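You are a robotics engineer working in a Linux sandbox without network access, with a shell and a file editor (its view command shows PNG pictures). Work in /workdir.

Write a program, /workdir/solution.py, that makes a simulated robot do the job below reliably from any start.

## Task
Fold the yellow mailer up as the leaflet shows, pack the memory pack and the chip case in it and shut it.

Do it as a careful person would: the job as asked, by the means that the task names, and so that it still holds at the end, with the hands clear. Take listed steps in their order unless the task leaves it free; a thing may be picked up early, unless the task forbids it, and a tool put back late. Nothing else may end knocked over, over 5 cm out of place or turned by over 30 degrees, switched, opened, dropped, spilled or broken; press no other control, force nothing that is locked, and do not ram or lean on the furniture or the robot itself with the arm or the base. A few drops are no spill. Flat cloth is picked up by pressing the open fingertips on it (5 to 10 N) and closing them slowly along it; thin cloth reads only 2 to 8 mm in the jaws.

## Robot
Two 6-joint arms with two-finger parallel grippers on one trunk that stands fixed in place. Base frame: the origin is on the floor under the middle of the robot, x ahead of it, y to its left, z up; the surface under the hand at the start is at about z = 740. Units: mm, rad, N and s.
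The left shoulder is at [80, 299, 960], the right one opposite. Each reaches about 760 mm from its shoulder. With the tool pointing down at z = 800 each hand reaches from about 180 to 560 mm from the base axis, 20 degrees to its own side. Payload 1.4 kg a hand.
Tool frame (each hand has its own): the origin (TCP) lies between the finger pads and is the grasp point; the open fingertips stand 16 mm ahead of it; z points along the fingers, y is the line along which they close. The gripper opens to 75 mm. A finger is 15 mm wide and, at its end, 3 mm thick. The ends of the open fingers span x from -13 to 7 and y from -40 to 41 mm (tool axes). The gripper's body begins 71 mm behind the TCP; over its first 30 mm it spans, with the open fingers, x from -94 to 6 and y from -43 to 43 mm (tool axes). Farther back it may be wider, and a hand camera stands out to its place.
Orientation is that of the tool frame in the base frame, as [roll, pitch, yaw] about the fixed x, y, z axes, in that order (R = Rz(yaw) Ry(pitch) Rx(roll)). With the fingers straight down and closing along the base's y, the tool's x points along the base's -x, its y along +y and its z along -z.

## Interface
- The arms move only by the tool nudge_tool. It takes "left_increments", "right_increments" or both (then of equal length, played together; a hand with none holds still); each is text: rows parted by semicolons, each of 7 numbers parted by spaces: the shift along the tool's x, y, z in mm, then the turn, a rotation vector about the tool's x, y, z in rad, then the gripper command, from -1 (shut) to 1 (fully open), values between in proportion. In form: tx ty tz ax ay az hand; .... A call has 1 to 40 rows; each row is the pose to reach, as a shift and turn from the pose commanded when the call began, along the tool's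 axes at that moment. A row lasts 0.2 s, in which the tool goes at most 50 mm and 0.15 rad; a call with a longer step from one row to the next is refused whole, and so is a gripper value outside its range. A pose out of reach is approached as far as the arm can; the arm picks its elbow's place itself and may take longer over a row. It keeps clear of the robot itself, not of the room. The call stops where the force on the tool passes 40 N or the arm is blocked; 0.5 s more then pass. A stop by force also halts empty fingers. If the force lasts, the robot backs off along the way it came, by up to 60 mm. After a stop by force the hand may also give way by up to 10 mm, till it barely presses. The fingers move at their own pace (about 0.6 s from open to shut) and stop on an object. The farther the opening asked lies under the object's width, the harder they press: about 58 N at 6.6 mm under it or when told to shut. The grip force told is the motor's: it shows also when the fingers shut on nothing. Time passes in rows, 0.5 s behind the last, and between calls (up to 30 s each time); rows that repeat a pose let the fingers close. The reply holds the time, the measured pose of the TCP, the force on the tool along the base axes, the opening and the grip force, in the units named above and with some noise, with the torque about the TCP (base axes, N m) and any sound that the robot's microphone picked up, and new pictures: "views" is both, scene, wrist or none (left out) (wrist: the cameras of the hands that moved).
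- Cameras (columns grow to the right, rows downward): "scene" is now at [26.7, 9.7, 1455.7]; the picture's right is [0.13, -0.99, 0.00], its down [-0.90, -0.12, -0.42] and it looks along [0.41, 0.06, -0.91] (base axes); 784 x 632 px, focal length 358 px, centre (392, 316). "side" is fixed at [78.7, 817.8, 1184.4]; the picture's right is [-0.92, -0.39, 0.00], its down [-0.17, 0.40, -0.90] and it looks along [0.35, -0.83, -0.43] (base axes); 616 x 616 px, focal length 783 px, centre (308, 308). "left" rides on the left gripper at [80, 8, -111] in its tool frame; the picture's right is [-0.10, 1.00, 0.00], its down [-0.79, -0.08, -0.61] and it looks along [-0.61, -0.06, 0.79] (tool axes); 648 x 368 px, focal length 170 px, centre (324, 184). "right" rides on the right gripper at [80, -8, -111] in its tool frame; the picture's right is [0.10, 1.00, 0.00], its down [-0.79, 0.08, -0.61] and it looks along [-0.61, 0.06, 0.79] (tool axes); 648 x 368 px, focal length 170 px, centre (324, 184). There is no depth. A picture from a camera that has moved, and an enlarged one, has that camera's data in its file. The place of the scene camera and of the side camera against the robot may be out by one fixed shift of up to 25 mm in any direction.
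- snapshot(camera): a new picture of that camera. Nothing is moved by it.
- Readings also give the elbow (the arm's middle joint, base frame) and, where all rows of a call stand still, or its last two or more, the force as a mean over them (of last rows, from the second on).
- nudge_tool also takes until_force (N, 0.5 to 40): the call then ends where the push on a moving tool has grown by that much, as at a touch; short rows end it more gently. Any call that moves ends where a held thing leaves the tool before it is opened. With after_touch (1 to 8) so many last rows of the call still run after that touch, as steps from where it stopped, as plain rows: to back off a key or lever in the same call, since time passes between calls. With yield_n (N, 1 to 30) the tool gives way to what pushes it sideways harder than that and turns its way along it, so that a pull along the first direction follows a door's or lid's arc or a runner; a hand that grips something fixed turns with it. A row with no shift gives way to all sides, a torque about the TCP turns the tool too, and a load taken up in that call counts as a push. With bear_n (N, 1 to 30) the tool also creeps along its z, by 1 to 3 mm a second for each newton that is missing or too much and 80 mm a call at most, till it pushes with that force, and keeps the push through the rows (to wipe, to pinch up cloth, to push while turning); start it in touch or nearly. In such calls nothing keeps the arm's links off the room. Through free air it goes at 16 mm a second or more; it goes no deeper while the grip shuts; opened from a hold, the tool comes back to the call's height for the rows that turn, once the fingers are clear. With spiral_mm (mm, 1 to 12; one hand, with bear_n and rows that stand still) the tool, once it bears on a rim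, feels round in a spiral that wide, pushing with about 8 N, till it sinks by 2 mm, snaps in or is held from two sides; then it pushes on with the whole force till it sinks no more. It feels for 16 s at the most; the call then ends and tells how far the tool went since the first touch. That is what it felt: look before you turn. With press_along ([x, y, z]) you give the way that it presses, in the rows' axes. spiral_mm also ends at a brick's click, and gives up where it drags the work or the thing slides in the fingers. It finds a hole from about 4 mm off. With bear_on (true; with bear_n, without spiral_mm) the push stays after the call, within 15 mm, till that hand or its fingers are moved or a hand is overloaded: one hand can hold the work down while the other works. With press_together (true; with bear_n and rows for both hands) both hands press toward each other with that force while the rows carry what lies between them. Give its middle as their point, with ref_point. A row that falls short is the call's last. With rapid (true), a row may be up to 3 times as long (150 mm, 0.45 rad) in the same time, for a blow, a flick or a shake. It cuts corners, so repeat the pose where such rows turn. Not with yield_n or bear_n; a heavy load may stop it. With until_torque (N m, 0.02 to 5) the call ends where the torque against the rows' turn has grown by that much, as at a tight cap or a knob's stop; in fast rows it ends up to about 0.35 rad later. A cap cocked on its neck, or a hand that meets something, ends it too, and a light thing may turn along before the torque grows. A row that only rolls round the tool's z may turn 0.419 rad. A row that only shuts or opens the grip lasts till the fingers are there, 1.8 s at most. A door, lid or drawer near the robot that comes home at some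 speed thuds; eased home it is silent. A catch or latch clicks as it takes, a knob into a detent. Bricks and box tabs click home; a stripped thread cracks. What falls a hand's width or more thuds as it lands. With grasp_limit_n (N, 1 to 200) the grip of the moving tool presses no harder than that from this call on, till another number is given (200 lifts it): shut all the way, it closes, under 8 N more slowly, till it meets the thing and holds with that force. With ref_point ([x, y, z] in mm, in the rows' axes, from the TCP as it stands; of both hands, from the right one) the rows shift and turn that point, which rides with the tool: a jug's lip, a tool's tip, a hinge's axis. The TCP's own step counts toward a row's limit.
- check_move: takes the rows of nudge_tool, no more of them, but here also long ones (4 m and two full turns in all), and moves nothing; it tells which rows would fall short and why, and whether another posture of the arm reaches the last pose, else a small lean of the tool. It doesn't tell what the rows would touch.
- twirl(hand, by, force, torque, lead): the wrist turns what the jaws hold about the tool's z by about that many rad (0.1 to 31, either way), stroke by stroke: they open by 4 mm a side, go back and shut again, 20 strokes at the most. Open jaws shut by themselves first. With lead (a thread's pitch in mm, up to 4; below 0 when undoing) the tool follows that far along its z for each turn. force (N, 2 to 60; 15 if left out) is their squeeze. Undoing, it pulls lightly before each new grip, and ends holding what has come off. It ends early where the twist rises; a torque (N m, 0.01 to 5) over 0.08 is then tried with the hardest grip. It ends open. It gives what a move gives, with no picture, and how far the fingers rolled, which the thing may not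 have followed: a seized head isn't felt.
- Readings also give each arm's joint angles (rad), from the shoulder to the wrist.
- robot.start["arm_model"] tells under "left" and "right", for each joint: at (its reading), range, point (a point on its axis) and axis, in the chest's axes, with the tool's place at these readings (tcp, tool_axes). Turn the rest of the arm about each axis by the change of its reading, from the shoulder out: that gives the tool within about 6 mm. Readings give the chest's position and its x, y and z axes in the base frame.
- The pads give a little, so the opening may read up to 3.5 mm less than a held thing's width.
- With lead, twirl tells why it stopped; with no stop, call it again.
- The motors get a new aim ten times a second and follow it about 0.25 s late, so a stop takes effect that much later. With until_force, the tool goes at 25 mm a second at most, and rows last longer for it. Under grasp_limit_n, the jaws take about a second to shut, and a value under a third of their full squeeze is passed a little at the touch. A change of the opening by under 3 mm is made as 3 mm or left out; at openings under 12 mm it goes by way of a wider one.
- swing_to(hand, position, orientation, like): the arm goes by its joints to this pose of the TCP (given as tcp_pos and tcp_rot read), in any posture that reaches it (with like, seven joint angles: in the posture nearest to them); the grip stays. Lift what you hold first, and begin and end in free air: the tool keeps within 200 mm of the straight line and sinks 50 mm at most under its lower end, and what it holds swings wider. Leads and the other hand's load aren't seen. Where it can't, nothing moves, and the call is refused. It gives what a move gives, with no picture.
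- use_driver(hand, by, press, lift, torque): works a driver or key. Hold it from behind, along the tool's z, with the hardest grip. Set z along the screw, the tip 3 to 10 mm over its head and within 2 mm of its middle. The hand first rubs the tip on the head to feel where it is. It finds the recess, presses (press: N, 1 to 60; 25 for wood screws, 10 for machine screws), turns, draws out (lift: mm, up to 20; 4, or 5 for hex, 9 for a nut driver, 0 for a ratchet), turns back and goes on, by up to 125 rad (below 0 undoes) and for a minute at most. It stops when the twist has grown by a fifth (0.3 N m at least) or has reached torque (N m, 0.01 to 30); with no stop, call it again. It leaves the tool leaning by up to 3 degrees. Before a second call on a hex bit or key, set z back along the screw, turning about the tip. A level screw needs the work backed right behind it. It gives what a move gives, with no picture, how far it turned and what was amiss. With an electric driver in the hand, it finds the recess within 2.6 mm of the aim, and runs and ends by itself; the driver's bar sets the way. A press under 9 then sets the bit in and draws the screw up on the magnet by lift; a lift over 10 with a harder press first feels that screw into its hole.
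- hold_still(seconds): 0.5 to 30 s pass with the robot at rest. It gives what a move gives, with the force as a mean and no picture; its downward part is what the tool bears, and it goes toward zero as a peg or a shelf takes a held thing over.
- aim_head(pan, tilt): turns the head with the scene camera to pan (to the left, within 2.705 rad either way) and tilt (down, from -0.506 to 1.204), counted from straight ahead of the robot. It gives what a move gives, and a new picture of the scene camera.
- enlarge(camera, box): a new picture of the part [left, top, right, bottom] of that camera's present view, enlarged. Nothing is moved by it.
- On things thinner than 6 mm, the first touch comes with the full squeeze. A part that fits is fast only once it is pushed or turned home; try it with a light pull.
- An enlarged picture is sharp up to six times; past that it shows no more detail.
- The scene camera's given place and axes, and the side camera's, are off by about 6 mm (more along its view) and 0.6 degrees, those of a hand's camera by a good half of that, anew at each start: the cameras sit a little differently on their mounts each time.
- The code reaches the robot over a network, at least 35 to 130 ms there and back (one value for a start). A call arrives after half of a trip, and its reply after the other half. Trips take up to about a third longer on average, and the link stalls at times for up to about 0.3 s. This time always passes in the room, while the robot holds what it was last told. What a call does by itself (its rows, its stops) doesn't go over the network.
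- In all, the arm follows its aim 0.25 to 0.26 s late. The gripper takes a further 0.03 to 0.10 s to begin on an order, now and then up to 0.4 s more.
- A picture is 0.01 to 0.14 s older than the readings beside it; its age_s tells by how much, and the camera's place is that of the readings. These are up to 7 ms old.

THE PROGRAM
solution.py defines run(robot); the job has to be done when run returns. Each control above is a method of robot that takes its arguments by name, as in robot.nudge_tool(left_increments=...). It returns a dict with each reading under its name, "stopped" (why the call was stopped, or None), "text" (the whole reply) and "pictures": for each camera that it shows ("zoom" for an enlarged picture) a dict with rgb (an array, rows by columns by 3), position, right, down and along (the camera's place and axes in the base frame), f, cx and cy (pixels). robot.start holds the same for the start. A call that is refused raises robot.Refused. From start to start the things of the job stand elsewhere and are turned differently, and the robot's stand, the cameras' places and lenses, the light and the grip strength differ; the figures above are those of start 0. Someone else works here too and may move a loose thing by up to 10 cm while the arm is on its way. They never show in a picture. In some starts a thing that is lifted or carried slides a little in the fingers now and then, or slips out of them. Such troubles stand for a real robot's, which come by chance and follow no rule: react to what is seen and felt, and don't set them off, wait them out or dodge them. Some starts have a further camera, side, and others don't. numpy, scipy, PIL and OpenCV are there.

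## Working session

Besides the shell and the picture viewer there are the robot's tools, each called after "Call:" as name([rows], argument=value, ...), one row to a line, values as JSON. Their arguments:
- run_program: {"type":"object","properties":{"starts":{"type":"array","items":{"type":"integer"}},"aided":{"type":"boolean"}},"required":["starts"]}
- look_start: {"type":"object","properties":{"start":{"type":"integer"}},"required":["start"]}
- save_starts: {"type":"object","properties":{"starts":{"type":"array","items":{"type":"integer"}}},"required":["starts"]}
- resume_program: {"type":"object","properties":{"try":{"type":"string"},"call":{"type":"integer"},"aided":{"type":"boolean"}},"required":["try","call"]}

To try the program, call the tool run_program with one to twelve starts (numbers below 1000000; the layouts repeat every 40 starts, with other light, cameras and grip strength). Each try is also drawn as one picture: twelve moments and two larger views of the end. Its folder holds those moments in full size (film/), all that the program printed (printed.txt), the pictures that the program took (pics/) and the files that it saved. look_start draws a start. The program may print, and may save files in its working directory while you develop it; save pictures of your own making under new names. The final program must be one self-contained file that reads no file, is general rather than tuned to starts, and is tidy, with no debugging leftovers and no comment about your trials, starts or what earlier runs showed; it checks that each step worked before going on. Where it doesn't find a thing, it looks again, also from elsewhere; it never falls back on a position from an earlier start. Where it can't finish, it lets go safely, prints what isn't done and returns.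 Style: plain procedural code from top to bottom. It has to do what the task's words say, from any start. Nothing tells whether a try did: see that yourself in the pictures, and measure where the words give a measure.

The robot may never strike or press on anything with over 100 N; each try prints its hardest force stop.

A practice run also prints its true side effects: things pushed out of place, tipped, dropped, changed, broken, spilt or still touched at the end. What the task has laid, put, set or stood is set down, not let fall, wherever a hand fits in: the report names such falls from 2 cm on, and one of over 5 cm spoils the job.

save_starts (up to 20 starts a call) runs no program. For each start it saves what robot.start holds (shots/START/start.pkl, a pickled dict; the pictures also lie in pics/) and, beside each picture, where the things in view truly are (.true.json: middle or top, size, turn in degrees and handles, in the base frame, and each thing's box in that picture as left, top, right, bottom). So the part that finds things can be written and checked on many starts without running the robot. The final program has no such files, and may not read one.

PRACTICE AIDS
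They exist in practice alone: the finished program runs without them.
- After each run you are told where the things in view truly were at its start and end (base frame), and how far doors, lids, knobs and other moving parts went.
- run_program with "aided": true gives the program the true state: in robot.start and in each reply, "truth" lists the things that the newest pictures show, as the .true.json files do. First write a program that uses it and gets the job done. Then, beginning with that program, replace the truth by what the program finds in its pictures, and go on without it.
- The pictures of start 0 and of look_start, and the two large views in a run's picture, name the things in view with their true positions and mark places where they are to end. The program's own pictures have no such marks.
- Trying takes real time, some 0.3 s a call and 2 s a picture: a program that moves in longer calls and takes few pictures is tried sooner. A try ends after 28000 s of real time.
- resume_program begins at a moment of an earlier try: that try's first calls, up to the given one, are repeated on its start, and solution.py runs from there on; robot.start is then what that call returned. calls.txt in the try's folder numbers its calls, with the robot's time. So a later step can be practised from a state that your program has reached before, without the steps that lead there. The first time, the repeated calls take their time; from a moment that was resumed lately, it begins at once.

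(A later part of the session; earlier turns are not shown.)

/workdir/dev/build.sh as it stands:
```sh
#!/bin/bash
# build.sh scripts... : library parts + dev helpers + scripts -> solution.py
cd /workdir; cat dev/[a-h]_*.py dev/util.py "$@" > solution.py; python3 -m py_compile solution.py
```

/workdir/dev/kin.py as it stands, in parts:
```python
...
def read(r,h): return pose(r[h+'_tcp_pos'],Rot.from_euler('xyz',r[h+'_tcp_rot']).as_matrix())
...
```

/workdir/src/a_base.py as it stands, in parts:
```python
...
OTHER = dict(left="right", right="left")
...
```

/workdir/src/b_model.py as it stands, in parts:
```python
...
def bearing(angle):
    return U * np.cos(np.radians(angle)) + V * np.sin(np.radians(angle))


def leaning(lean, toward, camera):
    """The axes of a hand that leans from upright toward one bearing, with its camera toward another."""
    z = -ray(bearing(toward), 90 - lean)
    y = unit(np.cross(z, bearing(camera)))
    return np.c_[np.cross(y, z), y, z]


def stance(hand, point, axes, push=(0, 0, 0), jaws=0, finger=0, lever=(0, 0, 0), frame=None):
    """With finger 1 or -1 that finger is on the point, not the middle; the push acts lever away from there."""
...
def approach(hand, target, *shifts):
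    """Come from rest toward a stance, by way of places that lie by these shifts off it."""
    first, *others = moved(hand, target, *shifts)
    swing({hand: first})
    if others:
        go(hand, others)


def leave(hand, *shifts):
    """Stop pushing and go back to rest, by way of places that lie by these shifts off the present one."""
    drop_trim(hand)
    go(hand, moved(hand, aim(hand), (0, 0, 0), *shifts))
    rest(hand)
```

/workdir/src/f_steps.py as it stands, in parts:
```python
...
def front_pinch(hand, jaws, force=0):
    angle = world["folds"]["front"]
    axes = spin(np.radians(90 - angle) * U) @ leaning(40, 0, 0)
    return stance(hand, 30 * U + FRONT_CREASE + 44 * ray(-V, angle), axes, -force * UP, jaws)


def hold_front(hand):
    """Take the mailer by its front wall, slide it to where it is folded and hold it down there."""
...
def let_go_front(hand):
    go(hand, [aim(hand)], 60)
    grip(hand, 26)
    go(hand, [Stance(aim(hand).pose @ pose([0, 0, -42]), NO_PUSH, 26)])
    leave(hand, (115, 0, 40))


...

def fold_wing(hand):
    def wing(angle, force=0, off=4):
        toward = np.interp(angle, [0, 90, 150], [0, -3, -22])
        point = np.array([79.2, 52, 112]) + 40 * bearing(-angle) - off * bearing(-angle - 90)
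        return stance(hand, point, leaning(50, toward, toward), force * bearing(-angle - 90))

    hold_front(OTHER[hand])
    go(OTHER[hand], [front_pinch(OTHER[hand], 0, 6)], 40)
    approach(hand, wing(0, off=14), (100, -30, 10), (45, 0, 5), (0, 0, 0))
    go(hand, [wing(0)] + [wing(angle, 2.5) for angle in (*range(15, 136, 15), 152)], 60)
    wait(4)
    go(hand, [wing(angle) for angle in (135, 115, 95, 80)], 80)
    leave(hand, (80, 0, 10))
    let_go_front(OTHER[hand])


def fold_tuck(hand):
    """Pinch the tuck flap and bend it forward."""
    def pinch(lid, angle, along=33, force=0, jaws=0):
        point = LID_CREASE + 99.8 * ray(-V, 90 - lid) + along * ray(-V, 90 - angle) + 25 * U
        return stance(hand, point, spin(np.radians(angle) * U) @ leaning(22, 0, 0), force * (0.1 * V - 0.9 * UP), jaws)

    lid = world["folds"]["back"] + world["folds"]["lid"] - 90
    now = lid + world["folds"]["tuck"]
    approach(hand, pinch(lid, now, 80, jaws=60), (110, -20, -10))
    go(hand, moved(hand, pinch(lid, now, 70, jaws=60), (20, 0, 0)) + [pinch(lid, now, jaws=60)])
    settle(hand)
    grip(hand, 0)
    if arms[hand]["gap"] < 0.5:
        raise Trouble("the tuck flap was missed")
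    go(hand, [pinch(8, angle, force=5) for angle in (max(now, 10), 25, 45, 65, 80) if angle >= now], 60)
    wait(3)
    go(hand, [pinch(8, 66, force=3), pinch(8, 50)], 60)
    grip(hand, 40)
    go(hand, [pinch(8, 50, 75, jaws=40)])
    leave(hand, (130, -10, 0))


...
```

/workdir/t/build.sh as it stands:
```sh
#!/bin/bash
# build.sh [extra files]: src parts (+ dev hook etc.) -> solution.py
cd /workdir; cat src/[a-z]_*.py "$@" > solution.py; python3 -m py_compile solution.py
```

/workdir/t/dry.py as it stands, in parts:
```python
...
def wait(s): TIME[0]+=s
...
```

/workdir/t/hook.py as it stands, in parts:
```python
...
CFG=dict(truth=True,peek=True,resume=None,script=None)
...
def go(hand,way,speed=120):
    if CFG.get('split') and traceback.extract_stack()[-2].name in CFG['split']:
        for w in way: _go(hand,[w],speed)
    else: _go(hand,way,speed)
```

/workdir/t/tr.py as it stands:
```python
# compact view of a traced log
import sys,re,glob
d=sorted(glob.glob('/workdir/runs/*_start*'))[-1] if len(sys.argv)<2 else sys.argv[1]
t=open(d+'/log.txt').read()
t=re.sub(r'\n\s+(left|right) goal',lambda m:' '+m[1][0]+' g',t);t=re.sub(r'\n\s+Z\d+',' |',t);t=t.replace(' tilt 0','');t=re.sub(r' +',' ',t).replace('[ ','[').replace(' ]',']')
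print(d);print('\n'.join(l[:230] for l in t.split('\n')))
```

Call:
run_program(starts=[1,3,8,11,22,29], aided=true)

```text
start 1: the program ran to its end; ended at 923 s after 485 calls; force stops 0; side effects: none; picture: runs/090_start1/film.png
truly, at the start (base frame, mm): yellow mailer middle [452.0, -25.0, 741.0], turned -105.0 degrees; memory pack middle [460.0, 288.0, 748.0], turned -105.0 degrees; yellow mailer inside top [455.0, -26.0, 743.0], turned -105.0 degrees; chip case middle [495.0, -321.0, 748.0], turned -20.0 degrees; yellow mailer left front ear middle [403.0, 102.0, 741.0], turned to -0.0 degrees (shut 90.0, open 0.0); yellow mailer front wall middle [374.0, -4.0, 741.0], turned to 0.0 degrees (shut 90.0, open 0.0); yellow mailer left outer wall middle [483.0, 91.0, 741.0], turned to -0.0 degrees (shut 90.0, open 0.0); yellow mailer left wall top middle [491.0, 123.0, 741.0], turned to -0.0 degrees (shut 90.0, open 0.0); yellow mailer left inner wall middle [499.0, 154.0, 741.0], turned to -0.0 degrees (shut 90.0, open 0.0); yellow mailer right front ear middle [346.0, -111.0, 741.0], turned to -0.0 degrees (shut 90.0, open 0.0); yellow mailer left back ear middle [557.0, 61.0, 741.0], turned to 0.0 degrees (shut 90.0, open 0.0); yellow mailer back wall middle [530.0, -46.0, 741.0], turned to -0.0 degrees (shut 90.0, open 0.0); yellow mailer right outer wall middle [421.0, -142.0, 741.0], turned to -0.0 degrees (shut 90.0, open 0.0); yellow mailer right wall top middle [412.0, -173.0, 741.0], turned to -0.0 degrees (shut 90.0, open 0.0); yellow mailer right inner wall middle [404.0, -204.0, 741.0], turned to -0.0 degrees (shut 90.0, open 0.0); yellow mailer right back ear middle [500.0, -152.0, 741.0], turned to 0.0 degrees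 (shut 90.0, open 0.0)
truly, at the end (base frame, mm): yellow mailer middle [377.0, -3.0, 741.0], turned -91.0 degrees; memory pack middle [387.0, -3.0, 751.0], turned 89.0 degrees; yellow mailer inside top [381.0, -3.0, 743.0], turned -91.0 degrees; chip case middle [384.0, -4.0, 767.0], turned -1.0 degrees; yellow mailer right lid wing middle [418.0, -104.0, 850.0], turned to 4.3 degrees (shut 90.0, open 0.0); yellow mailer right wall top middle [376.0, -91.0, 800.0], turned to 90.8 degrees (shut 90.0, open 0.0); yellow mailer left lid wing middle [423.0, 97.0, 850.0], turned to -0.9 degrees (shut 90.0, open 0.0); yellow mailer right front ear middle [347.0, -90.0, 769.0], turned to 89.4 degrees (shut 90.0, open 0.0); yellow mailer right outer wall middle [376.0, -94.0, 771.0], turned to 89.5 degrees (shut 90.0, open 0.0); yellow mailer left wall top middle [378.0, 85.0, 800.0], turned to 91.9 degrees (shut 90.0, open 0.0)
truly, parts that move: yellow mailer left front ear turns from 90 (shut) to 0 (open) degrees: -0 at the start, -21.1 to 159.2 on the way, 89.5 at the end; yellow mailer front wall turns from 90 (shut) to 0 (open) degrees: 0 at the start, -4.5 to 146.1 on the way, 90.7 at the end; yellow mailer left outer wall turns from 90 (shut) to 0 (open) degrees: -0 at the start, -0.1 to 90.4 on the way, 89.5 at the end; yellow mailer left wall top turns from 90 (shut) to 0 (open) degrees: -0 at the start, -0 to 93.5 on the way, 91.9 at the end; yellow mailer left inner wall turns from 90 (shut) to 0 (open) degrees: -0 at the start, -0 to 111.4 on the way, 87.4 at the end; yellow mailer right front ear turns from 90 (shut) to 0 (open) degrees: -0 at the start, -21.1 to 155.1 on the way, 89.4 at the end; yellow mailer left back ear turns from 90 (shut) to 0 (open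) degrees: 0 at the start, -34.7 to 158.3 on the way, 89.5 at the end; yellow mailer back wall turns from 90 (shut) to 0 (open) degrees: -0 at the start, -0 to 150.3 on the way, 90.8 at the end
While trying to put the memory pack aside: the memory pack is not in the hand.
Not done: could not fold the right wing, nor what comes after it: it did not work in 3 tries.
calls 485 clock 923.1 clicks 2

start 3: the program ran to its end; ended at 837 s after 441 calls; force stops 0; side effects: none; picture: runs/090_start3/film.png
truly, at the start (base frame, mm): yellow mailer middle [456.0, -36.0, 741.0], turned -83.0 degrees; memory pack middle [476.0, 263.0, 748.0], turned 97.0 degrees; yellow mailer inside top [460.0, -35.0, 743.0], turned -83.0 degrees; chip case middle [499.0, -374.0, 748.0], turned 36.0 degrees; yellow mailer left inner wall middle [434.0, 148.0, 741.0], turned to -0.0 degrees (shut 90.0, open 0.0); yellow mailer right inner wall middle [479.0, -220.0, 741.0], turned to -0.0 degrees (shut 90.0, open 0.0)
truly, at the end (base frame, mm): yellow mailer middle [378.0, -6.0, 741.0], turned -90.0 degrees; memory pack middle [388.0, -6.0, 751.0], turned 91.0 degrees; yellow mailer inside top [382.0, -6.0, 743.0], turned -90.0 degrees; chip case middle [381.0, -4.0, 767.0], turned 0.0 degrees; yellow mailer right lid wing middle [420.0, -107.0, 850.0], turned to 3.5 degrees (shut 90.0, open 0.0); yellow mailer left lid wing middle [423.0, 95.0, 850.0], turned to -0.6 degrees (shut 90.0, open 0.0); yellow mailer right wall top middle [377.0, -93.0, 800.0], turned to 91.8 degrees (shut 90.0, open 0.0); yellow mailer left wall top middle [378.0, 82.0, 800.0], turned to 91.8 degrees (shut 90.0, open 0.0); yellow mailer right front ear middle [349.0,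 -93.0, 769.0], turned to 89.4 degrees (shut 90.0, open 0.0); yellow mailer left front ear middle [350.0, 82.0, 769.0], turned to 89.4 degrees (shut 90.0, open 0.0); yellow mailer right outer wall middle [377.0, -97.0, 771.0], turned to 89.5 degrees (shut 90.0, open 0.0)
truly, parts that move: yellow mailer left inner wall turns from 90 (shut) to 0 (open) degrees: -0 at the start, -0 to 109.2 on the way, 87.5 at the end; yellow mailer right inner wall turns from 90 (shut) to 0 (open) degrees: -0 at the start, -0 to 109.4 on the way, 87.5 at the end; yellow mailer right front ear turns from 90 (shut) to 0 (open) degrees: -0 at the start, -23.7 to 154.9 on the way, 89.4 at the end; yellow mailer right wall top turns from 90 (shut) to 0 (open) degrees: -0 at the start, -0.3 to 92.9 on the way, 91.8 at the end; yellow mailer left front ear turns from 90 (shut) to 0 (open) degrees: -0 at the start, -23.7 to 157.9 on the way, 89.4 at the end; yellow mailer left outer wall turns from 90 (shut) to 0 (open) degrees: -0 at the start, -0.1 to 90.4 on the way, 89.5 at the end; yellow mailer left wall top turns from 90 (shut) to 0 (open) degrees: -0 at the start, -0 to 92.9 on the way, 91.8 at the end; yellow mailer front wall turns from 90 (shut) to 0 (open) degrees: 0 at the start, -5.2 to 147.1 on the way, 91 at the end
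Not done: could not fold the right wing, nor what comes after it: it did not work in 3 tries.
calls 441 clock 836.7 clicks 2

start 8: the program ran to its end; ended at 849 s after 449 calls; force stops 0; side effects: none; picture: runs/090_start8/film.png
truly, at the start (base frame, mm): yellow mailer middle [483.0, -49.0, 741.0], turned -41.0 degrees; memory pack middle [510.0, 353.0, 748.0], turned 15.0 degrees; yellow mailer inside top [486.0, -46.0, 743.0], turned -41.0 degrees; chip case middle [490.0, -289.0, 748.0], turned -29.0 degrees; yellow mailer right front ear middle [514.0, -181.0, 741.0], turned to -0.0 degrees (shut 90.0, open 0.0)
truly, at the end (base frame, mm): yellow mailer middle [379.0, 0.0, 741.0], turned -90.0 degrees; memory pack middle [390.0, -5.0, 751.0], turned -92.0 degrees; yellow mailer inside top [383.0, 0.0, 743.0], turned -90.0 degrees; chip case middle [385.0, 2.0, 767.0], turned 0.0 degrees; yellow mailer right lid wing middle [420.0, -101.0, 850.0], turned to 5.6 degrees (shut 90.0, open 0.0); yellow mailer left lid wing middle [424.0, 101.0, 850.0], turned to 0.2 degrees (shut 90.0, open 0.0); yellow mailer right wall top middle [378.0, -88.0, 800.0], turned to 93.5 degrees (shut 90.0, open 0.0); yellow mailer left wall top middle [380.0, 88.0, 800.0], turned to 93.5 degrees (shut 90.0, open 0.0); yellow mailer right front ear middle [349.0, -87.0, 770.0], turned to 89.4 degrees (shut 90.0, open 0.0); yellow mailer left front ear middle [350.0, 88.0, 770.0], turned to 89.4 degrees (shut 90.0, open 0.0); yellow mailer right outer wall middle [378.0, -91.0, 771.0], turned to 89.5 degrees (shut 90.0, open 0.0)
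truly, parts that move: yellow mailer right front ear turns from 90 (shut) to 0 (open) degrees: -0 at the start, -18.9 to 154.8 on the way, 89.4 at the end; yellow mailer front wall turns from 90 (shut) to 0 (open) degrees: 0 at the start, -4.3 to 145.2 on the way, 89.9 at the end; yellow mailer left inner wall turns from 90 (shut) to 0 (open) degrees: -0 at the start, -0 to 109.2 on the way, 85.8 at the end; yellow mailer left wall top turns from 90 (shut) to 0 (open) degrees: -0 at the start, -0 to 94.6 on the way, 93.5 at the end; yellow mailer left back ear turns from 90 (shut) to 0 (open) degrees: 0 at the start, -34.2 to 162.5 on the way, 89.5 at the end; yellow mailer left outer wall turns from 90 (shut) to 0 (open) degrees: -0 at the start, -0.1 to 90.5 on the way, 89.5 at the end; yellow mailer left front ear turns from 90 (shut) to 0 (open) degrees: -0 at the start, -18.9 to 155.4 on the way, 89.4 at the end; yellow mailer left lid wing turns from 90 (shut) to 0 (open) degrees: 0 at the start, 0 to 0.3 on the way, 0.2 at the end
Not done: could not fold the right wing, nor what comes after it: it did not work in 3 tries.
calls 449 clock 849.4 clicks 2

start 11: the program ran to its end; ended at 883 s after 459 calls; force stops 0; side effects: none; picture: runs/090_start11/film.png
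truly, at the start (base frame, mm): yellow mailer middle [406.0, 34.0, 741.0], turned -41.0 degrees; memory pack middle [431.0, 364.0, 748.0], turned 36.0 degrees; yellow mailer inside top [409.0, 37.0, 743.0], turned -41.0 degrees; chip case middle [380.0, -243.0, 748.0], turned -17.0 degrees; yellow mailer left back ear middle [375.0, 166.0, 741.0], turned to 0.0 degrees (shut 90.0, open 0.0); yellow mailer left outer wall middle [315.0, 113.0, 741.0], turned to -0.0 degrees (shut 90.0, open 0.0); yellow mailer left wall top middle [290.0, 135.0, 741.0], turned to -0.0 degrees (shut 90.0, open 0.0); yellow mailer front wall middle [354.0, -27.0, 741.0], turned to 0.0 degrees (shut 90.0, open 0.0); yellow mailer left inner wall middle [266.0, 156.0, 741.0], turned to -0.0 degrees (shut 90.0, open 0.0); yellow mailer left lid wing middle [435.0, 222.0, 741.0], turned to 0.0 degrees (shut 90.0, open 0.0); yellow mailer back wall middle [459.0, 96.0, 741.0], turned to -0.0 degrees (shut 90.0, open 0.0); yellow mailer right front ear middle [437.0, -98.0, 741.0], turned to -0.0 degrees (shut 90.0, open 0.0); yellow mailer left front ear middle [271.0, 46.0, 741.0], turned to -0.0 degrees (shut 90.0, open 0.0); yellow mailer lid middle [511.0, 156.0, 741.0], turned to -0.0 degrees (shut 90.0, open 0.0); yellow mailer right outer wall middle [497.0, -44.0, 741.0], turned to -0.0 degrees (shut 90.0, open 0.0); yellow mailer tuck flap middle [561.0, 213.0, 741.0], turned to -0.0 degrees (shut 90.0, open 0.0)
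truly, at the end (base frame, mm): yellow mailer middle [381.0, -1.0, 741.0], turned -93.0 degrees; memory pack middle [390.0, -5.0, 751.0], turned -92.0 degrees; yellow mailer inside top [385.0, -1.0, 743.0], turned -93.0 degrees; chip case middle [385.0, -2.0, 767.0], turned -1.0 degrees; yellow mailer right wall top middle [377.0, -88.0, 800.0], turned to 90.7 degrees (shut 90.0, open 0.0); yellow mailer right front ear middle [347.0, -87.0, 770.0], turned to 89.5 degrees (shut 90.0, open 0.0); yellow mailer right outer wall middle [377.0, -92.0, 771.0], turned to 89.5 degrees (shut 90.0, open 0.0)
truly, parts that move: yellow mailer left back ear turns from 90 (shut) to 0 (open) degrees: 0 at the start, -34.7 to 159.7 on the way, 89.4 at the end; yellow mailer left outer wall turns from 90 (shut) to 0 (open) degrees: -0 at the start, -0.1 to 90.5 on the way, 89.5 at the end; yellow mailer left wall top turns from 90 (shut) to 0 (open) degrees: -0 at the start, -0 to 92.1 on the way, 90.6 at the end; yellow mailer front wall turns from 90 (shut) to 0 (open) degrees: 0 at the start, -4.7 to 145.6 on the way, 89.1 at the end; yellow mailer left inner wall turns from 90 (shut) to 0 (open) degrees: -0 at the start, -0 to 110.1 on the way, 88.4 at the end; yellow mailer left lid wing turns from 90 (shut) to 0 (open) degrees: 0 at the start, 0 to 153.6 on the way, 89 at the end; yellow mailer back wall turns from 90 (shut) to 0 (open) degrees: -0 at the start, -0 to 150.3 on the way, 91.3 at the end; yellow mailer right front ear turns from 90 (shut) to 0 (open) degrees: -0 at the start, -20 to 159.2 on the way, 89.5 at the end
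The mailer is folded, packed and shut.
calls 459 clock 883.0 clicks 2

start 22: the program ran to its end; ended at 897 s after 474 calls; force stops 0; side effects: none; picture: runs/090_start22/film.png
truly, at the start (base frame, mm): yellow mailer middle [442.0, 57.0, 741.0], turned -95.0 degrees; memory pack middle [493.0, 360.0, 748.0], turned -93.0 degrees; yellow mailer inside top [446.0, 57.0, 743.0], turned -95.0 degrees; chip case middle [474.0, -277.0, 748.0], turned 13.0 degrees; yellow mailer right front ear middle [354.0, -46.0, 741.0], turned to -0.0 degrees (shut 90.0, open 0.0); yellow mailer right wall top middle [430.0, -95.0, 741.0], turned to -0.0 degrees (shut 90.0, open 0.0); yellow mailer right inner wall middle [427.0, -127.0, 741.0], turned to -0.0 degrees (shut 90.0, open 0.0); yellow mailer right outer wall middle [432.0, -63.0, 741.0], turned to -0.0 degrees (shut 90.0, open 0.0); yellow mailer front wall middle [362.0, 64.0, 741.0], turned to 0.0 degrees (shut 90.0, open 0.0); yellow mailer right back ear middle [513.0, -59.0, 741.0], turned to 0.0 degrees (shut 90.0, open 0.0); yellow mailer back wall middle [523.0, 51.0, 741.0], turned to -0.0 degrees (shut 90.0, open 0.0); yellow mailer left front ear middle [372.0, 174.0, 741.0], turned to -0.0 degrees (shut 90.0, open 0.0); yellow mailer right lid wing middle [594.0, -57.0, 741.0], turned to 0.0 degrees (shut 90.0, open 0.0); yellow mailer left outer wall middle [452.0, 177.0, 741.0], turned to -0.0 degrees (shut 90.0, open 0.0); yellow mailer lid middle [602.0, 44.0, 741.0], turned to -0.0 degrees (shut 90.0, open 0.0); yellow mailer left back ear middle [531.0, 160.0, 741.0], turned to 0.0 degrees (shut 90.0, open 0.0)
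truly, at the end (base frame, mm): yellow mailer middle [376.0, 2.0, 741.0], turned -91.0 degrees; memory pack middle [387.0, -4.0, 751.0], turned 87.0 degrees; yellow mailer inside top [380.0, 1.0, 743.0], turned -91.0 degrees; chip case middle [384.0, 2.0, 767.0], turned 0.0 degrees; yellow mailer right lid wing middle [418.0, -100.0, 850.0], turned to 3.2 degrees (shut 90.0, open 0.0); yellow mailer left lid wing middle [424.0, 101.0, 850.0], turned to -0.9 degrees (shut 90.0, open 0.0); yellow mailer right wall top middle [374.0, -86.0, 800.0], turned to 93.7 degrees (shut 90.0, open 0.0); yellow mailer right front ear middle [345.0, -85.0, 769.0], turned to 89.4 degrees (shut 90.0, open 0.0); yellow mailer left wall top middle [378.0, 89.0, 800.0], turned to 91.8 degrees (shut 90.0, open 0.0); yellow mailer left front ear middle [349.0, 90.0, 769.0], turned to 89.4 degrees (shut 90.0, open 0.0); yellow mailer right outer wall middle [374.0, -89.0, 771.0], turned to 89.6 degrees (shut 90.0, open 0.0)
truly, parts that move: yellow mailer right front ear turns from 90 (shut) to 0 (open) degrees: -0 at the start, -22 to 155 on the way, 89.4 at the end; yellow mailer right wall top turns from 90 (shut) to 0 (open) degrees: -0 at the start, -0.2 to 94.8 on the way, 93.7 at the end; yellow mailer right inner wall turns from 90 (shut) to 0 (open) degrees: -0 at the start, -0 to 109.8 on the way, 85.6 at the end; yellow mailer right outer wall turns from 90 (shut) to 0 (open) degrees: -0 at the start, -0.1 to 90.4 on the way, 89.6 at the end; yellow mailer front wall turns from 90 (shut) to 0 (open) degrees: 0 at the start, -4.3 to 146.4 on the way, 90.4 at the end; yellow mailer right back ear turns from 90 (shut) to 0 (open) degrees: 0 at the start, -36.9 to 159.4 on the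 way, 89.5 at the end; yellow mailer back wall turns from 90 (shut) to 0 (open) degrees: -0 at the start, -0.1 to 150.9 on the way, 90.8 at the end; yellow mailer left front ear turns from 90 (shut) to 0 (open) degrees: -0 at the start, -22 to 158 on the way, 89.4 at the end
Not done: could not fold the right wing, nor what comes after it: it did not work in 3 tries.
calls 474 clock 896.6 clicks 2

start 29: the program ran to its end; ended at 919 s after 488 calls; force stops 0; side effects: none; picture: runs/090_start29/film.png
truly, at the start (base frame, mm): yellow mailer middle [355.0, 158.0, 741.0], turned -106.0 degrees; memory pack middle [277.0, 406.0, 748.0], turned 27.0 degrees; yellow mailer inside top [359.0, 156.0, 743.0], turned -106.0 degrees; chip case middle [331.0, -278.0, 748.0], turned 4.0 degrees; yellow mailer left front ear middle [310.0, 285.0, 741.0], turned to -0.0 degrees (shut 90.0, open 0.0); yellow mailer left wall top middle [398.0, 305.0, 741.0], turned to -0.0 degrees (shut 90.0, open 0.0); yellow mailer left outer wall middle [389.0, 273.0, 741.0], turned to -0.0 degrees (shut 90.0, open 0.0); yellow mailer left inner wall middle [407.0, 335.0, 741.0], turned to -0.0 degrees (shut 90.0, open 0.0); yellow mailer front wall middle [278.0, 180.0, 741.0], turned to 0.0 degrees (shut 90.0, open 0.0); yellow mailer left back ear middle [462.0, 241.0, 741.0], turned to 0.0 degrees (shut 90.0, open 0.0); yellow mailer back wall middle [433.0, 135.0, 741.0], turned to -0.0 degrees (shut 90.0, open 0.0); yellow mailer left lid wing middle [538.0, 209.0, 741.0], turned to 0.0 degrees (shut 90.0, open 0.0); yellow mailer right front ear middle [248.0, 74.0, 741.0], turned to -0.0 degrees (shut 90.0, open 0.0); yellow mailer lid middle [509.0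, 113.0, 741.0], turned to -0.0 degrees (shut 90.0, open 0.0); yellow mailer right outer wall middle [321.0, 42.0, 741.0], turned to -0.0 degrees (shut 90.0, open 0.0); yellow mailer right back ear middle [401.0, 30.0, 741.0], turned to 0.0 degrees (shut 90.0, open 0.0)
truly, at the end (base frame, mm): yellow mailer middle [379.0, -6.0, 741.0], turned -91.0 degrees; memory pack middle [392.0, -10.0, 751.0], turned -93.0 degrees; yellow mailer inside top [383.0, -6.0, 743.0], turned -91.0 degrees; chip case middle [392.0, -6.0, 767.0], turned 0.0 degrees; yellow mailer right lid wing middle [419.0, -107.0, 850.0], turned to 6.1 degrees (shut 90.0, open 0.0); yellow mailer left lid wing middle [425.0, 94.0, 850.0], turned to -0.9 degrees (shut 90.0, open 0.0); yellow mailer right wall top middle [378.0, -94.0, 800.0], turned to 91.9 degrees (shut 90.0, open 0.0); yellow mailer right front ear middle [350.0, -93.0, 769.0], turned to 89.5 degrees (shut 90.0, open 0.0); yellow mailer left wall top middle [381.0, 82.0, 800.0], turned to 93.6 degrees (shut 90.0, open 0.0); yellow mailer left front ear middle [352.0, 82.0, 769.0], turned to 89.5 degrees (shut 90.0, open 0.0); yellow mailer right outer wall middle [378.0, -97.0, 771.0], turned to 89.5 degrees (shut 90.0, open 0.0)
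truly, parts that move: yellow mailer left front ear turns from 90 (shut) to 0 (open) degrees: -0 at the start, -22.2 to 159.8 on the way, 89.5 at the end; yellow mailer left wall top turns from 90 (shut) to 0 (open) degrees: -0 at the start, -0 to 94.9 on the way, 93.6 at the end; yellow mailer left outer wall turns from 90 (shut) to 0 (open) degrees: -0 at the start, -0.1 to 90.5 on the way, 89.6 at the end; yellow mailer left inner wall turns from 90 (shut) to 0 (open) degrees: -0 at the start, -0 to 109 on the way, 85.7 at the end; yellow mailer front wall turns from 90 (shut) to 0 (open) degrees: 0 at the start, -4.1 to 146.5 on the way, 90.9 at the end; yellow mailer left back ear turns from 90 (shut) to 0 (open) degrees: 0 at the start, -32.8 to 160.2 on the way, 89.5 at the end; yellow mailer back wall turns from 90 (shut) to 0 (open) degrees: -0 at the start, -0.1 to 149.8 on the way, 90.7 at the end; yellow mailer left lid wing turns from 90 (shut) to 0 (open) degrees: 0 at the start, -4.5 to 0.4 on the way, -0.9 at the end
Not done: could not fold the right wing, nor what comes after it: it did not work in 3 tries.
calls 488 clock 918.6 clicks 2
```

```bash
cd /workdir; python3 t/lg.py 090 'pack the chip'; python3 t/lg.py 090_start1 | head -24
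```

```text
== 090_start1
L405 pack chip case: [381 -2] -87 
 packed? chip case [1.1 7. 17.1] 90 tilt 0
L429 fold right wing: [375 -2] -91 fr=90 ba=91 lt=92 
L454 fold right wing: [378 -2] -90 rw=2 
L479 fold right wing: [378 -2] -90 rw=4 
Not done: could not fold the right wing, nor what comes after it: it did not work in 3 tries.
== 090_start3
L362 pack chip case: [378 -2] -89 
 packed? chip case [-1. 4.1 17.1] 90 tilt 0
L387 fold right wing: [374 -2] -91 fr=90 ba=91 
L412 fold right wing: [377 -2] -90 
L435 fold right wing: [378 -2] -90 li=88 ri=88 rw=4 
Not done: could not fold the right wing, nor what comes after it: it did not work in 3 tries.
== 090_start8
L370 pack chip case: [381 0] -87 
 packed? chip case [-1.7 6.1 17.1] 90 tilt 0
L395 fold right wing: [376 -2] -92 fr=90 ba=91 
L420 fold right wing: [380 -0] -90 rw=5 
L443 fold right wing: [379 -1] -90 
Not done: could not fold the right wing, nor what comes after it: it did not work in 3 tries.
== 090_start11
L370 pack chip case: [381 1] -89 
 packed? chip case [0. 6. 17.1] 91 tilt 0
L395 fold right wing: [381 -0] -89 rw=90 
L420 fold left wing: [380 -0] -90 lw=89 
L436 fold tuck flap: [378 -0] -90 ba=91 tu=39 
L459 shut shut lid: [381 -3] -92 ri=89 tu=88 
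The mailer is folded, packed and shut.
== 090_start22
L395 pack chip case: [376 -0] -88 
 packed? chip case [-0.9 8.9 17.1] 92 tilt 0
L418 fold right wing: [375 -2] -91 fr=90 ba=91 
L443 fold right wing: [378 -1] -90 ri=86 
L468 fold right wing: [377 -1] -91 li=88 rw=3 
Not done: could not fold the right wing, nor what comes after it: it did not work in 3 tries.
== 090_start29
L410 pack chip case: [378 -4] -89 
 packed? chip case [-0.9 12.9 17.1] 92 tilt 0
L432 fold right wing: [375 -2] -91 fr=90 ba=91 rw=4 
L457 fold right wing: [378 -2 ] -90 
L482 fold right wing: [376 -2] -91 li=86 rw=6 
Not done: could not fold the right wing, nor what comes after it: it did not work in 3 tries.
== 090_start1
blank [433.8 -23.4] -105 t2w [-18.2 -1.3]
L21 find calibrate arms: [433 -23] -104 
 hold memory pack 0.0 [-7.6 0.8 21.4]
While trying to put the memory pack aside: the memory pack is not in the hand.
L42 put memory pack aside: [453 -23] -104 
 hold memory pack 35.4 [-7.2 1.6 4.6]
 hold memory pack 35.4 [-5.7 -2.1 4.2]
L65 put memory pack aside: [453 -23] -104 
L76 slide to middle: [403 4] -82 
L85 slide to middle: [385 9] -53 
L94 slide to middle: [384 2] -47 
L126 slide to middle: [384 2] -47 
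L141 slide to middle: [384 2] -47 
L163 lift back wall: [378 -1] -89 fr=49 ba=39 
L188 raise back wall: [384 -1] -87 fr=84 ba=87 lfe=-7 lbe=-15 rfe=-7 
L213 fold right ears: [384 -2] -87 fr=74 ba=71 rfe=89 rbe=88 
L238 fold left ears: [384 -2] -87 lfe=91 lbe=90 
L254 fold left ears: [384 -2] -87 fr=84 ba=87 
L262 lift side flaps: [383 -3 ] -88 lo=8 lt=3 ro=5 rt=9 
 click roll_wall
L288 roll left side wall: [384 -2] -88 fr=88 lfe=89 lo=90 lt=79 li=100 
L299 roll left side wall: [384 -2] -88 lt=94 li=86 
L328 roll right side wall: [383 -2 ] -87 ro=90 rt=79 ri=101 
```

View /workdir/runs/090_start11/film.png

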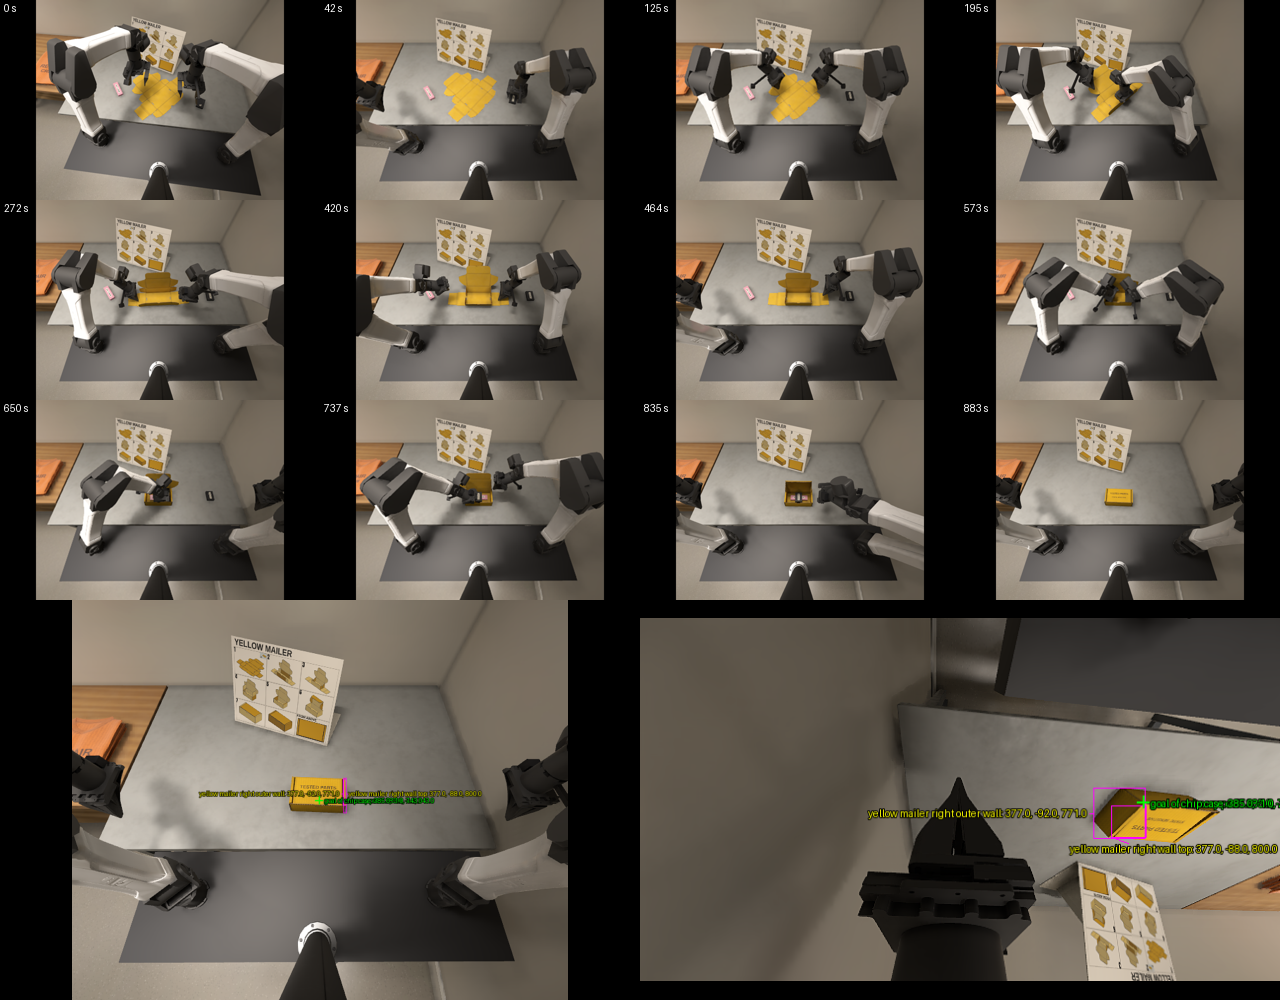

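```bash
cd /workdir; grep -n "^L362\|^L387" runs/090_start3/log.txt; grep -n "^L370" runs/090_start11/log.txt;  sed -n '/^L362/,/^L387/p' runs/090_start3/log.txt | cut -c1-250
cat > /tmp/c.py <<'E'
def _s():
    fold_wing('right');look()
CFG.update(resume='090_start3/ck_362.pkl',script=_s,trace=['fold_wing'],split=['fold_wing'],zoom=((60,30,90),90))
E
t/build.sh t/hook.py /tmp/c.py
```

```text
40:L362 680s [pack the chip case] [378.4  -2.6] -89.2 moved [ 0.1 -0.1] -0.2  fr=89 ba=89 lfe=89 lbe=89 lo=90 lt=93 li=87 rfe=89 rbe=89 ro=90 rt=93 ri=87
42:L387 731s [fold the right wing] [374.5  -2.5] -91.0 moved [ 2.5 -5.5] -1.0  fr=90 ba=91 li=5 lfe=89 lbe=90 lo=89 lt=92 li=87 rfe=89 rbe=89 ro=90 rt=92 ri=87
44:L370 703s [pack the chip case] [381.3   1.3] -89.5 moved [0. 0.] -0.0  fr=89 ba=89 lfe=89 lbe=89 lo=90 lt=92 li=88 rfe=89 rbe=89 ro=89 rt=92 ri=87
L362 680s [pack the chip case] [378.4  -2.6] -89.2 moved [ 0.1 -0.1] -0.2  fr=89 ba=89 lfe=89 lbe=89 lo=90 lt=93 li=87 rfe=89 rbe=89 ro=90 rt=93 ri=87
  packed? chip case [-1.   4.1 17.1] 90 tilt 0
L387 731s [fold the right wing] [374.5  -2.5] -91.0 moved [ 2.5 -5.5] -1.0  fr=90 ba=91 li=5 lfe=89 lbe=90 lo=89 lt=92 li=87 rfe=89 rbe=89 ro=90 rt=92 ri=87
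```

Call:
resume_program(try="090_start3", call=362, aided=true)

```text
start 3: the program ran to its end; ended at 742 s after 57 calls; force stops 0; side effects: none; picture: runs/091_start3/film.png
truly, at the start (base frame, mm): yellow mailer middle [456.0, -36.0, 741.0], turned -83.0 degrees; memory pack middle [476.0, 263.0, 748.0], turned 97.0 degrees; yellow mailer inside top [460.0, -35.0, 743.0], turned -83.0 degrees; chip case middle [499.0, -374.0, 748.0], turned 36.0 degrees; yellow mailer left inner wall middle [434.0, 148.0, 741.0], turned to -0.0 degrees (shut 90.0, open 0.0); yellow mailer right inner wall middle [479.0, -220.0, 741.0], turned to -0.0 degrees (shut 90.0, open 0.0)
truly, at the end (base frame, mm): yellow mailer middle [374.0, -6.0, 741.0], turned -91.0 degrees; memory pack middle [385.0, -7.0, 751.0], turned 89.0 degrees; yellow mailer inside top [378.0, -6.0, 743.0], turned -91.0 degrees; chip case middle [379.0, -5.0, 767.0], turned -1.0 degrees; yellow mailer right lid wing middle [416.0, -108.0, 850.0], turned to 0.4 degrees (shut 90.0, open 0.0); yellow mailer left lid wing middle [421.0, 94.0, 850.0], turned to -0.6 degrees (shut 90.0, open 0.0); yellow mailer right wall top middle [372.0, -94.0, 800.0], turned to 92.5 degrees (shut 90.0, open 0.0); yellow mailer left wall top middle [377.0, 81.0, 800.0], turned to 92.5 degrees (shut 90.0, open 0.0); yellow mailer right front ear middle [343.0, -93.0, 769.0], turned to 89.4 degrees (shut 90.0, open 0.0); yellow mailer left front ear middle [348.0, 82.0, 769.0], turned to 89.4 degrees (shut 90.0, open 0.0); yellow mailer right outer wall middle [372.0, -97.0, 771.0], turned to 89.5 degrees (shut 90.0, open 0.0)
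truly, parts that move: yellow mailer left inner wall turns from 90 (shut) to 0 (open) degrees: -0 at the start, -0 to 109.2 on the way, 86.8 at the end; yellow mailer right inner wall turns from 90 (shut) to 0 (open) degrees: -0 at the start, -0 to 109.4 on the way, 86.8 at the end; yellow mailer right front ear turns from 90 (shut) to 0 (open) degrees: -0 at the start, -23.7 to 154.9 on the way, 89.4 at the end; yellow mailer right wall top turns from 90 (shut) to 0 (open) degrees: -0 at the start, -0.3 to 92.9 on the way, 92.5 at the end; yellow mailer left front ear turns from 90 (shut) to 0 (open) degrees: -0 at the start, -23.7 to 157.9 on the way, 89.4 at the end; yellow mailer left outer wall turns from 90 (shut) to 0 (open) degrees: -0 at the start, -0.1 to 90.4 on the way, 89.5 at the end; yellow mailer left wall top turns from 90 (shut) to 0 (open) degrees: -0 at the start, -0 to 92.9 on the way, 92.5 at the end; yellow mailer front wall turns from 90 (shut) to 0 (open) degrees: 0 at the start, -5.2 to 147.1 on the way, 90.5 at the end
calls 419 clock 742.3 clicks 2
```

```bash
cd /workdir; python3 t/tr.py; ls runs/091_start3/pics | head -40
```

```text
/workdir/runs/091_start3
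T363 hold_front:734 l g [-172. -52.7 116.2] is [-172.9 -53. 114.7] F [-0.9 1.4 2.2] gap 35.9
T364 hold_front:734 l g [-57. -52.7 76.2] is [-56.1 -56.6 76.1] F [-3.6 -4.9 1.5] gap 35.9
T365 hold_front:735 l g [-57. -52.7 76.2] is [-56.5 -50. 76.2] F [-1.9 -6.2 1.] gap 35.9
T366 hold_front:735 l g [-57. -52.7 76.2] is [-56.5 -51.4 76.2] F [2.2 6.5 -1.3] gap 35.9
T367 hold_front:735 l g [-57. -52.7 76.2] is [-56.7 -52.5 76.6] F [1.5 5.9 -2.1] gap 35.9
T368 hold_front:736 l g [-30. -52.2 44.] is [-33. -57.3 43.5] F [-4.4 -4.2 1.9] gap 35.9
T369 hold_front:737 l g [-30. -52.2 44.] is [-31.9 -55.5 43.9] F [-5.4 -4.7 2.4] gap 2.5
T370 hold_front:741 l g [-30. -52.2 44.] is [-31.5 -55.8 43.4] F [-1.3 -6.3 2.1] gap 2.5
T371 fold_wing:1131 l g [-30. -52.2 44.] is [-32.9 -55.1 42.9] F [-1.6 -6.1 8.2] gap 2.5 | [2.5 -3.2] 0.1 
T373 fold_wing:1132 r g [219.2 36. 122.] is [220.6 35.4 119.2] F [-1. -7.2 0.7] gap 0.0 | [2.5 -3.2] 0.1 
T375 fold_wing:1132 r g [119.2 66. 112.] is [117.5 66.4 112.4] F [1.3 6.7 -0.7] gap 0.0 | [2.5 -3.3] -0.0 
T377 fold_wing:1133 r g [119.2 56. 112.] is [118.8 56.5 109.5] F [1.9 8.1 -0.4] gap 0.0 | [2.5 -3.1] -0.2 
T379 fold_wing:1133 r g [118.9 45.5 112.] is [120. 38. 108.4] F [2.5 8.9 -0.9] gap 0.0 | [2.7 -3.7] -0.6 rw=8
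T381 fold_wing:1133 r g [115.8 35.5 112.] is [115.1 30.9 112.4] F [2.2 8.7 -1.4] gap 0.0 | [3.3 -4.7] -1.2 tilt 1 fr=91 rw=10
T383 fold_wing:1133 r g [110.3 26.5 112.] is [109.2 28. 113.1] F [3.3 9.3 0.] gap 0.0 | [3.5 -5.1] -1.4 tilt 1 fr=91 rw=12
T385 fold_wing:1133 r g [102.7 19.4 112.] is [100.8 27.2 115.2] F [3.3 9.7 -1.7] gap 0.0 | [3.6 -5.1] -1.6 tilt 1 fr=91 li=9 rw=11
T387 fold_wing:1133 r g [93.4 14.4 112.] is [90.9 27.4 118.3] F [2.7 8.9 -0.7] gap 0.0 | [3.7 -5.6] -1.9 tilt 1 fr=91 li=10 rw=11
T389 fold_wing:1133 r g [83.2 12. 112.] is [81.5 28. 119.6] F [2.1 8.9 -0.5] gap 0.0 | [3.6 -5.9] -1.6 tilt 1 fr=91 li=12 rw=10
T391 fold_wing:1133 r g [72.7 12.3 112.] is [70.5 30.3 122.4] F [2.1 8.4 0.] gap 0.0 | [3.6 -5.8] -1.5 tilt 2 fr=91 li=14 rw=10
T393 fold_wing:1133 r g [62.7 15.4 112.] is [58.6 36.9 127.9] F [1.8 8. -0.3] gap 0.0 | [3.7 -5.9] -1.7 tilt 1 fr=91 li=13 rw=4
T395 fold_wing:1133 r g [53.7 20.9 112.] is [51.3 44.2 130.1] F [1.4 8.1 1.4] gap 0.0 | [3.7 -5.9] -1.7 tilt 1 fr=91 li=12
T397 fold_wing:1133 r g [45.8 29.7 112.] is [51.8 55.7 127.6] F [7.6 -1.9 5.1] gap 0.0 | [2.5 -4.9] -1.0 li=11
T400 fold_wing:1135 r g [53.7 20.9 112.] is [50.7 38.7 123.9] F [-4.1 7.8 -1.] gap 0.0 | [2. -4.3] -0.7 li=20
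T402 fold_wing:1135 r g [65.9 14.1 112.] is [60.1 29. 122.8] F [-0.7 -5. 2.7] gap 0.0 | [2. -4.8] -0.8 tilt 1 li=21 rw=2
T404 fold_wing:1135 r g [79.7 11.8 112.] is [76.1 26.9 118.8] F [-1.8 -5. 0.5] gap 0.0 | [2.4 -4.8] -0.9 tilt 1 li=18 rw=8
T406 fold_wing:1135 r g [90.1 13.3 112.] is [87.3 28. 118.1] F [-0.5 -5.8 1.5] gap 0.0 | [2.5 -4.9] -1.0 tilt 1 li=16 rw=6
T408 fold_wing:1136 r g [170.1 13.3 122.] is [171.3 14.5 121.1] F [-1.7 -7.5 0.1] gap 0.0 | [2.9 -5.2] -1.8 li=7
T411 fold_wing:1136 r g [480. -150. 190.] is [479. -150.7 191.7] F [-1.1 0. -5.2] gap 0.0 | [2.9 -5.2] -1.8 li=7
T413 let_go_front:746 l g [-30. -52.2 44.] is [-32.2 -56.2 44.] F [-2.4 -3.2 3.6] gap 2.5
T414 let_go_front:747 l g [-30. -52.2 44.] is [-30.6 -54.3 44.2] F [-1.2 -3.7 2.7] gap 26.4
T415 let_go_front:748 l g [-57. -52.7 76.2] is [-56.2 -46.9 79.] F [2.8 3.6 -1.6] gap 26.4
T416 let_go_front:749 l g [-172. -52.7 116.2] is [-173.8 -50.6 117.8] F [1.6 -0.5 -4.5] gap 26.4
T418 let_go_front:749 l g [-480. -150. 190.] is [-479.2 -150.1 190.1] F [0.7 0.4 -3.3] gap 0.0
L419 742s [pack the chip case] [374.4 -2.6] -91.2 moved [2.6 -5.6] -1.2 fr=90 ba=91 li=7 lfe=89 lbe=90 lo=90 lt=92 li=87 rfe=89 rbe=90 ro=90 rt=92 ri=87
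calls 419 clock 742.3 clicks 2

411_zoom.json
411_zoom.png
421_zoom.json
421_zoom.png
424_zoom.json
424_zoom.png
426_zoom.json
426_zoom.png
428_zoom.json
428_zoom.png
430_zoom.json
430_zoom.png
432_zoom.json
432_zoom.png
434_zoom.json
434_zoom.png
436_zoom.json
436_zoom.png
438_zoom.json
438_zoom.png
440_zoom.json
440_zoom.png
442_zoom.json
442_zoom.png
444_zoom.json
444_zoom.png
446_zoom.json
446_zoom.png
448_zoom.json
448_zoom.png
451_zoom.json
451_zoom.png
453_zoom.json
453_zoom.png
455_zoom.json
455_zoom.png
457_zoom.json
457_zoom.png
459_zoom.json
459_zoom.png
```

```bash
cd /workdir; python3 - <<'E'
p='src/f_steps.py';s=open(p).read()
old=s[s.index("def fold_wing(hand):"):s.index("def fold_tuck(hand):")]
new='''def fold_wing(hand):
    """The first push breaks the crease; it is low on the wing, and the lid gives way to it a little."""
    def wing(angle, force=0, off=4):
        toward = np.interp(angle, [0, 90, 150], [0, -3, -22])
        give, height = np.interp(angle, [0, 15, 45, 90], [0, 8, 8, 0]), np.interp(angle, [45, 90], [101, 110])
        point = np.array([79.2, 52 - give, height]) + 39 * bearing(-angle) - off * bearing(-angle - 90)
        return stance(hand, point, leaning(50, toward, toward), force * bearing(-angle - 90))

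    hold_front(OTHER[hand])
    go(OTHER[hand], [front_pinch(OTHER[hand], 0, 8)], 40)
    approach(hand, wing(0, off=14), (100, -30, 10), (45, 0, 5), (0, 0, 0))
    push = [(0, 0), (8, 3), (15, 6), (30, 6), (45, 5), (60, 4), (75, 3), (90, 2.5), (105, 2.5), (120, 2.5), (135, 2.5), (152, 2.5)]
    go(hand, [wing(*step) for step in push], 60)
    wait(4)
    go(hand, [wing(angle) for angle in (135, 115, 95, 80)], 80)
    leave(hand, (80, 0, 10))
    let_go_front(OTHER[hand])


'''
open(p,'w').write(s.replace(old,new))
E
cat t/watch.py | head -50; t/build.sh t/hook.py /tmp/c.py
```

```text
exec(open('/workdir/t/dry.py').read().split("if __name__")[0])
layout(3);rest(*HANDS);world['box']=WORK
def state(**k):
    for n,v in k.items():
        n=n.replace('_',' ')
        for m in([n] if n in PANELS else [h+' '+n for h in HANDS]): world['folds'][m]=v
def watch(names):
    global play
    def play(paths,repeats=1,**o):
        f=[x for x in inspect.stack() if x.function not in('play','move','pin','swing','grip','go','follow','rest','approach','leave','pin_flap','l')][0]
        near={};w=[999,9,999]
        for i in range(max(len(p) for p in paths.values())):
            for h,p in paths.items():
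                a=arms[h];q,push,jw=p[min(i,len(p)-1)];T,J=joint_chain(a,q+a['offsets'])
                a.update(goal=q,q=q,push=push,jaws=jw,gap=max(jw,2.5),command=q+J.T@np.r_[push[:3],push[3:]+np.cross(T[:3,:3]@TIP[:3,3],push[:3])]/STIFFNESS)
                a['Sc']=spheres(h,a['command'],jw);a['S']=spheres(h,q,jw);c=a['command']
                w[1]=min(w[1],*(c-a['range'][:,0]),*(a['range'][:,1]-c));w[2]=min(w[2],base_clear(a['Sc']))
                for k,d in box_clear(a['S'],world['folds']).items():
                    if any(n in k for n in names) and d<14: near[k]=int(min(near.get(k,99),d))
            w[0]=min(w[0],clr(arms['left']['Sc'],arms['right']['Sc']),clr(arms['left']['S'],arms['right']['S'])+8)
        print('%s:%d'%(f.function,f.lineno),''.join(h[0] for h in paths),'clr %d lim %.2f base %d'%tuple(w),near)
exec(sys.argv[1])
```

Call:
resume_program(try="090_start3", call=362, aided=true)

```text
start 3: the program ran to its end; ended at 744 s after 60 calls; force stops 0; side effects: none; picture: runs/092_start3/film.png
truly, at the start (base frame, mm): yellow mailer middle [456.0, -36.0, 741.0], turned -83.0 degrees; memory pack middle [476.0, 263.0, 748.0], turned 97.0 degrees; yellow mailer inside top [460.0, -35.0, 743.0], turned -83.0 degrees; chip case middle [499.0, -374.0, 748.0], turned 36.0 degrees; yellow mailer left inner wall middle [434.0, 148.0, 741.0], turned to -0.0 degrees (shut 90.0, open 0.0); yellow mailer right inner wall middle [479.0, -220.0, 741.0], turned to -0.0 degrees (shut 90.0, open 0.0)
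truly, at the end (base frame, mm): yellow mailer middle [376.0, -5.0, 741.0], turned -91.0 degrees; memory pack middle [387.0, -6.0, 751.0], turned 90.0 degrees; yellow mailer inside top [380.0, -5.0, 743.0], turned -91.0 degrees; chip case middle [380.0, -4.0, 767.0], turned -1.0 degrees; yellow mailer left lid wing middle [433.0, 95.0, 851.0], turned to -0.6 degrees (shut 90.0, open 0.0); yellow mailer right wall top middle [375.0, -93.0, 800.0], turned to 92.5 degrees (shut 90.0, open 0.0); yellow mailer left wall top middle [378.0, 82.0, 800.0], turned to 92.5 degrees (shut 90.0, open 0.0); yellow mailer left front ear middle [349.0, 83.0, 770.0], turned to 89.4 degrees (shut 90.0, open 0.0); yellow mailer right lid wing middle [408.0, -84.0, 851.0], turned to 94.0 degrees (shut 90.0, open 0.0); yellow mailer right outer wall middle [375.0, -96.0, 771.0], turned to 89.5 degrees (shut 90.0, open 0.0)
truly, parts that move: yellow mailer left inner wall turns from 90 (shut) to 0 (open) degrees: -0 at the start, -0 to 86.8 on the way, 86.8 at the end; yellow mailer right inner wall turns from 90 (shut) to 0 (open) degrees: -0 at the start, -0 to 86.8 on the way, 86.8 at the end; yellow mailer right lid wing turns from 90 (shut) to 0 (open) degrees: 0.1 at the start, 0.1 to 162.1 on the way, 94 at the end; yellow mailer left lid wing turns from 90 (shut) to 0 (open) degrees: -0.7 at the start, -0.7 to -0.6 on the way, -0.6 at the end; yellow mailer right wall top turns from 90 (shut) to 0 (open) degrees: 92.7 at the start, 92.5 to 92.7 on the way, 92.5 at the end; yellow mailer right front ear turns from 90 (shut) to 0 (open) degrees: 89.4 at the start, 89.4 to 89.5 on the way, 89.4 at the end; yellow mailer left wall top turns from 90 (shut) to 0 (open) degrees: 92.6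 at the start, 92.5 to 92.6 on the way, 92.5 at the end; yellow mailer left front ear turns from 90 (shut) to 0 (open) degrees: 89.4 at the start, 89.4 to 89.4 on the way, 89.4 at the end
calls 422 clock 744.4 clicks 2
```

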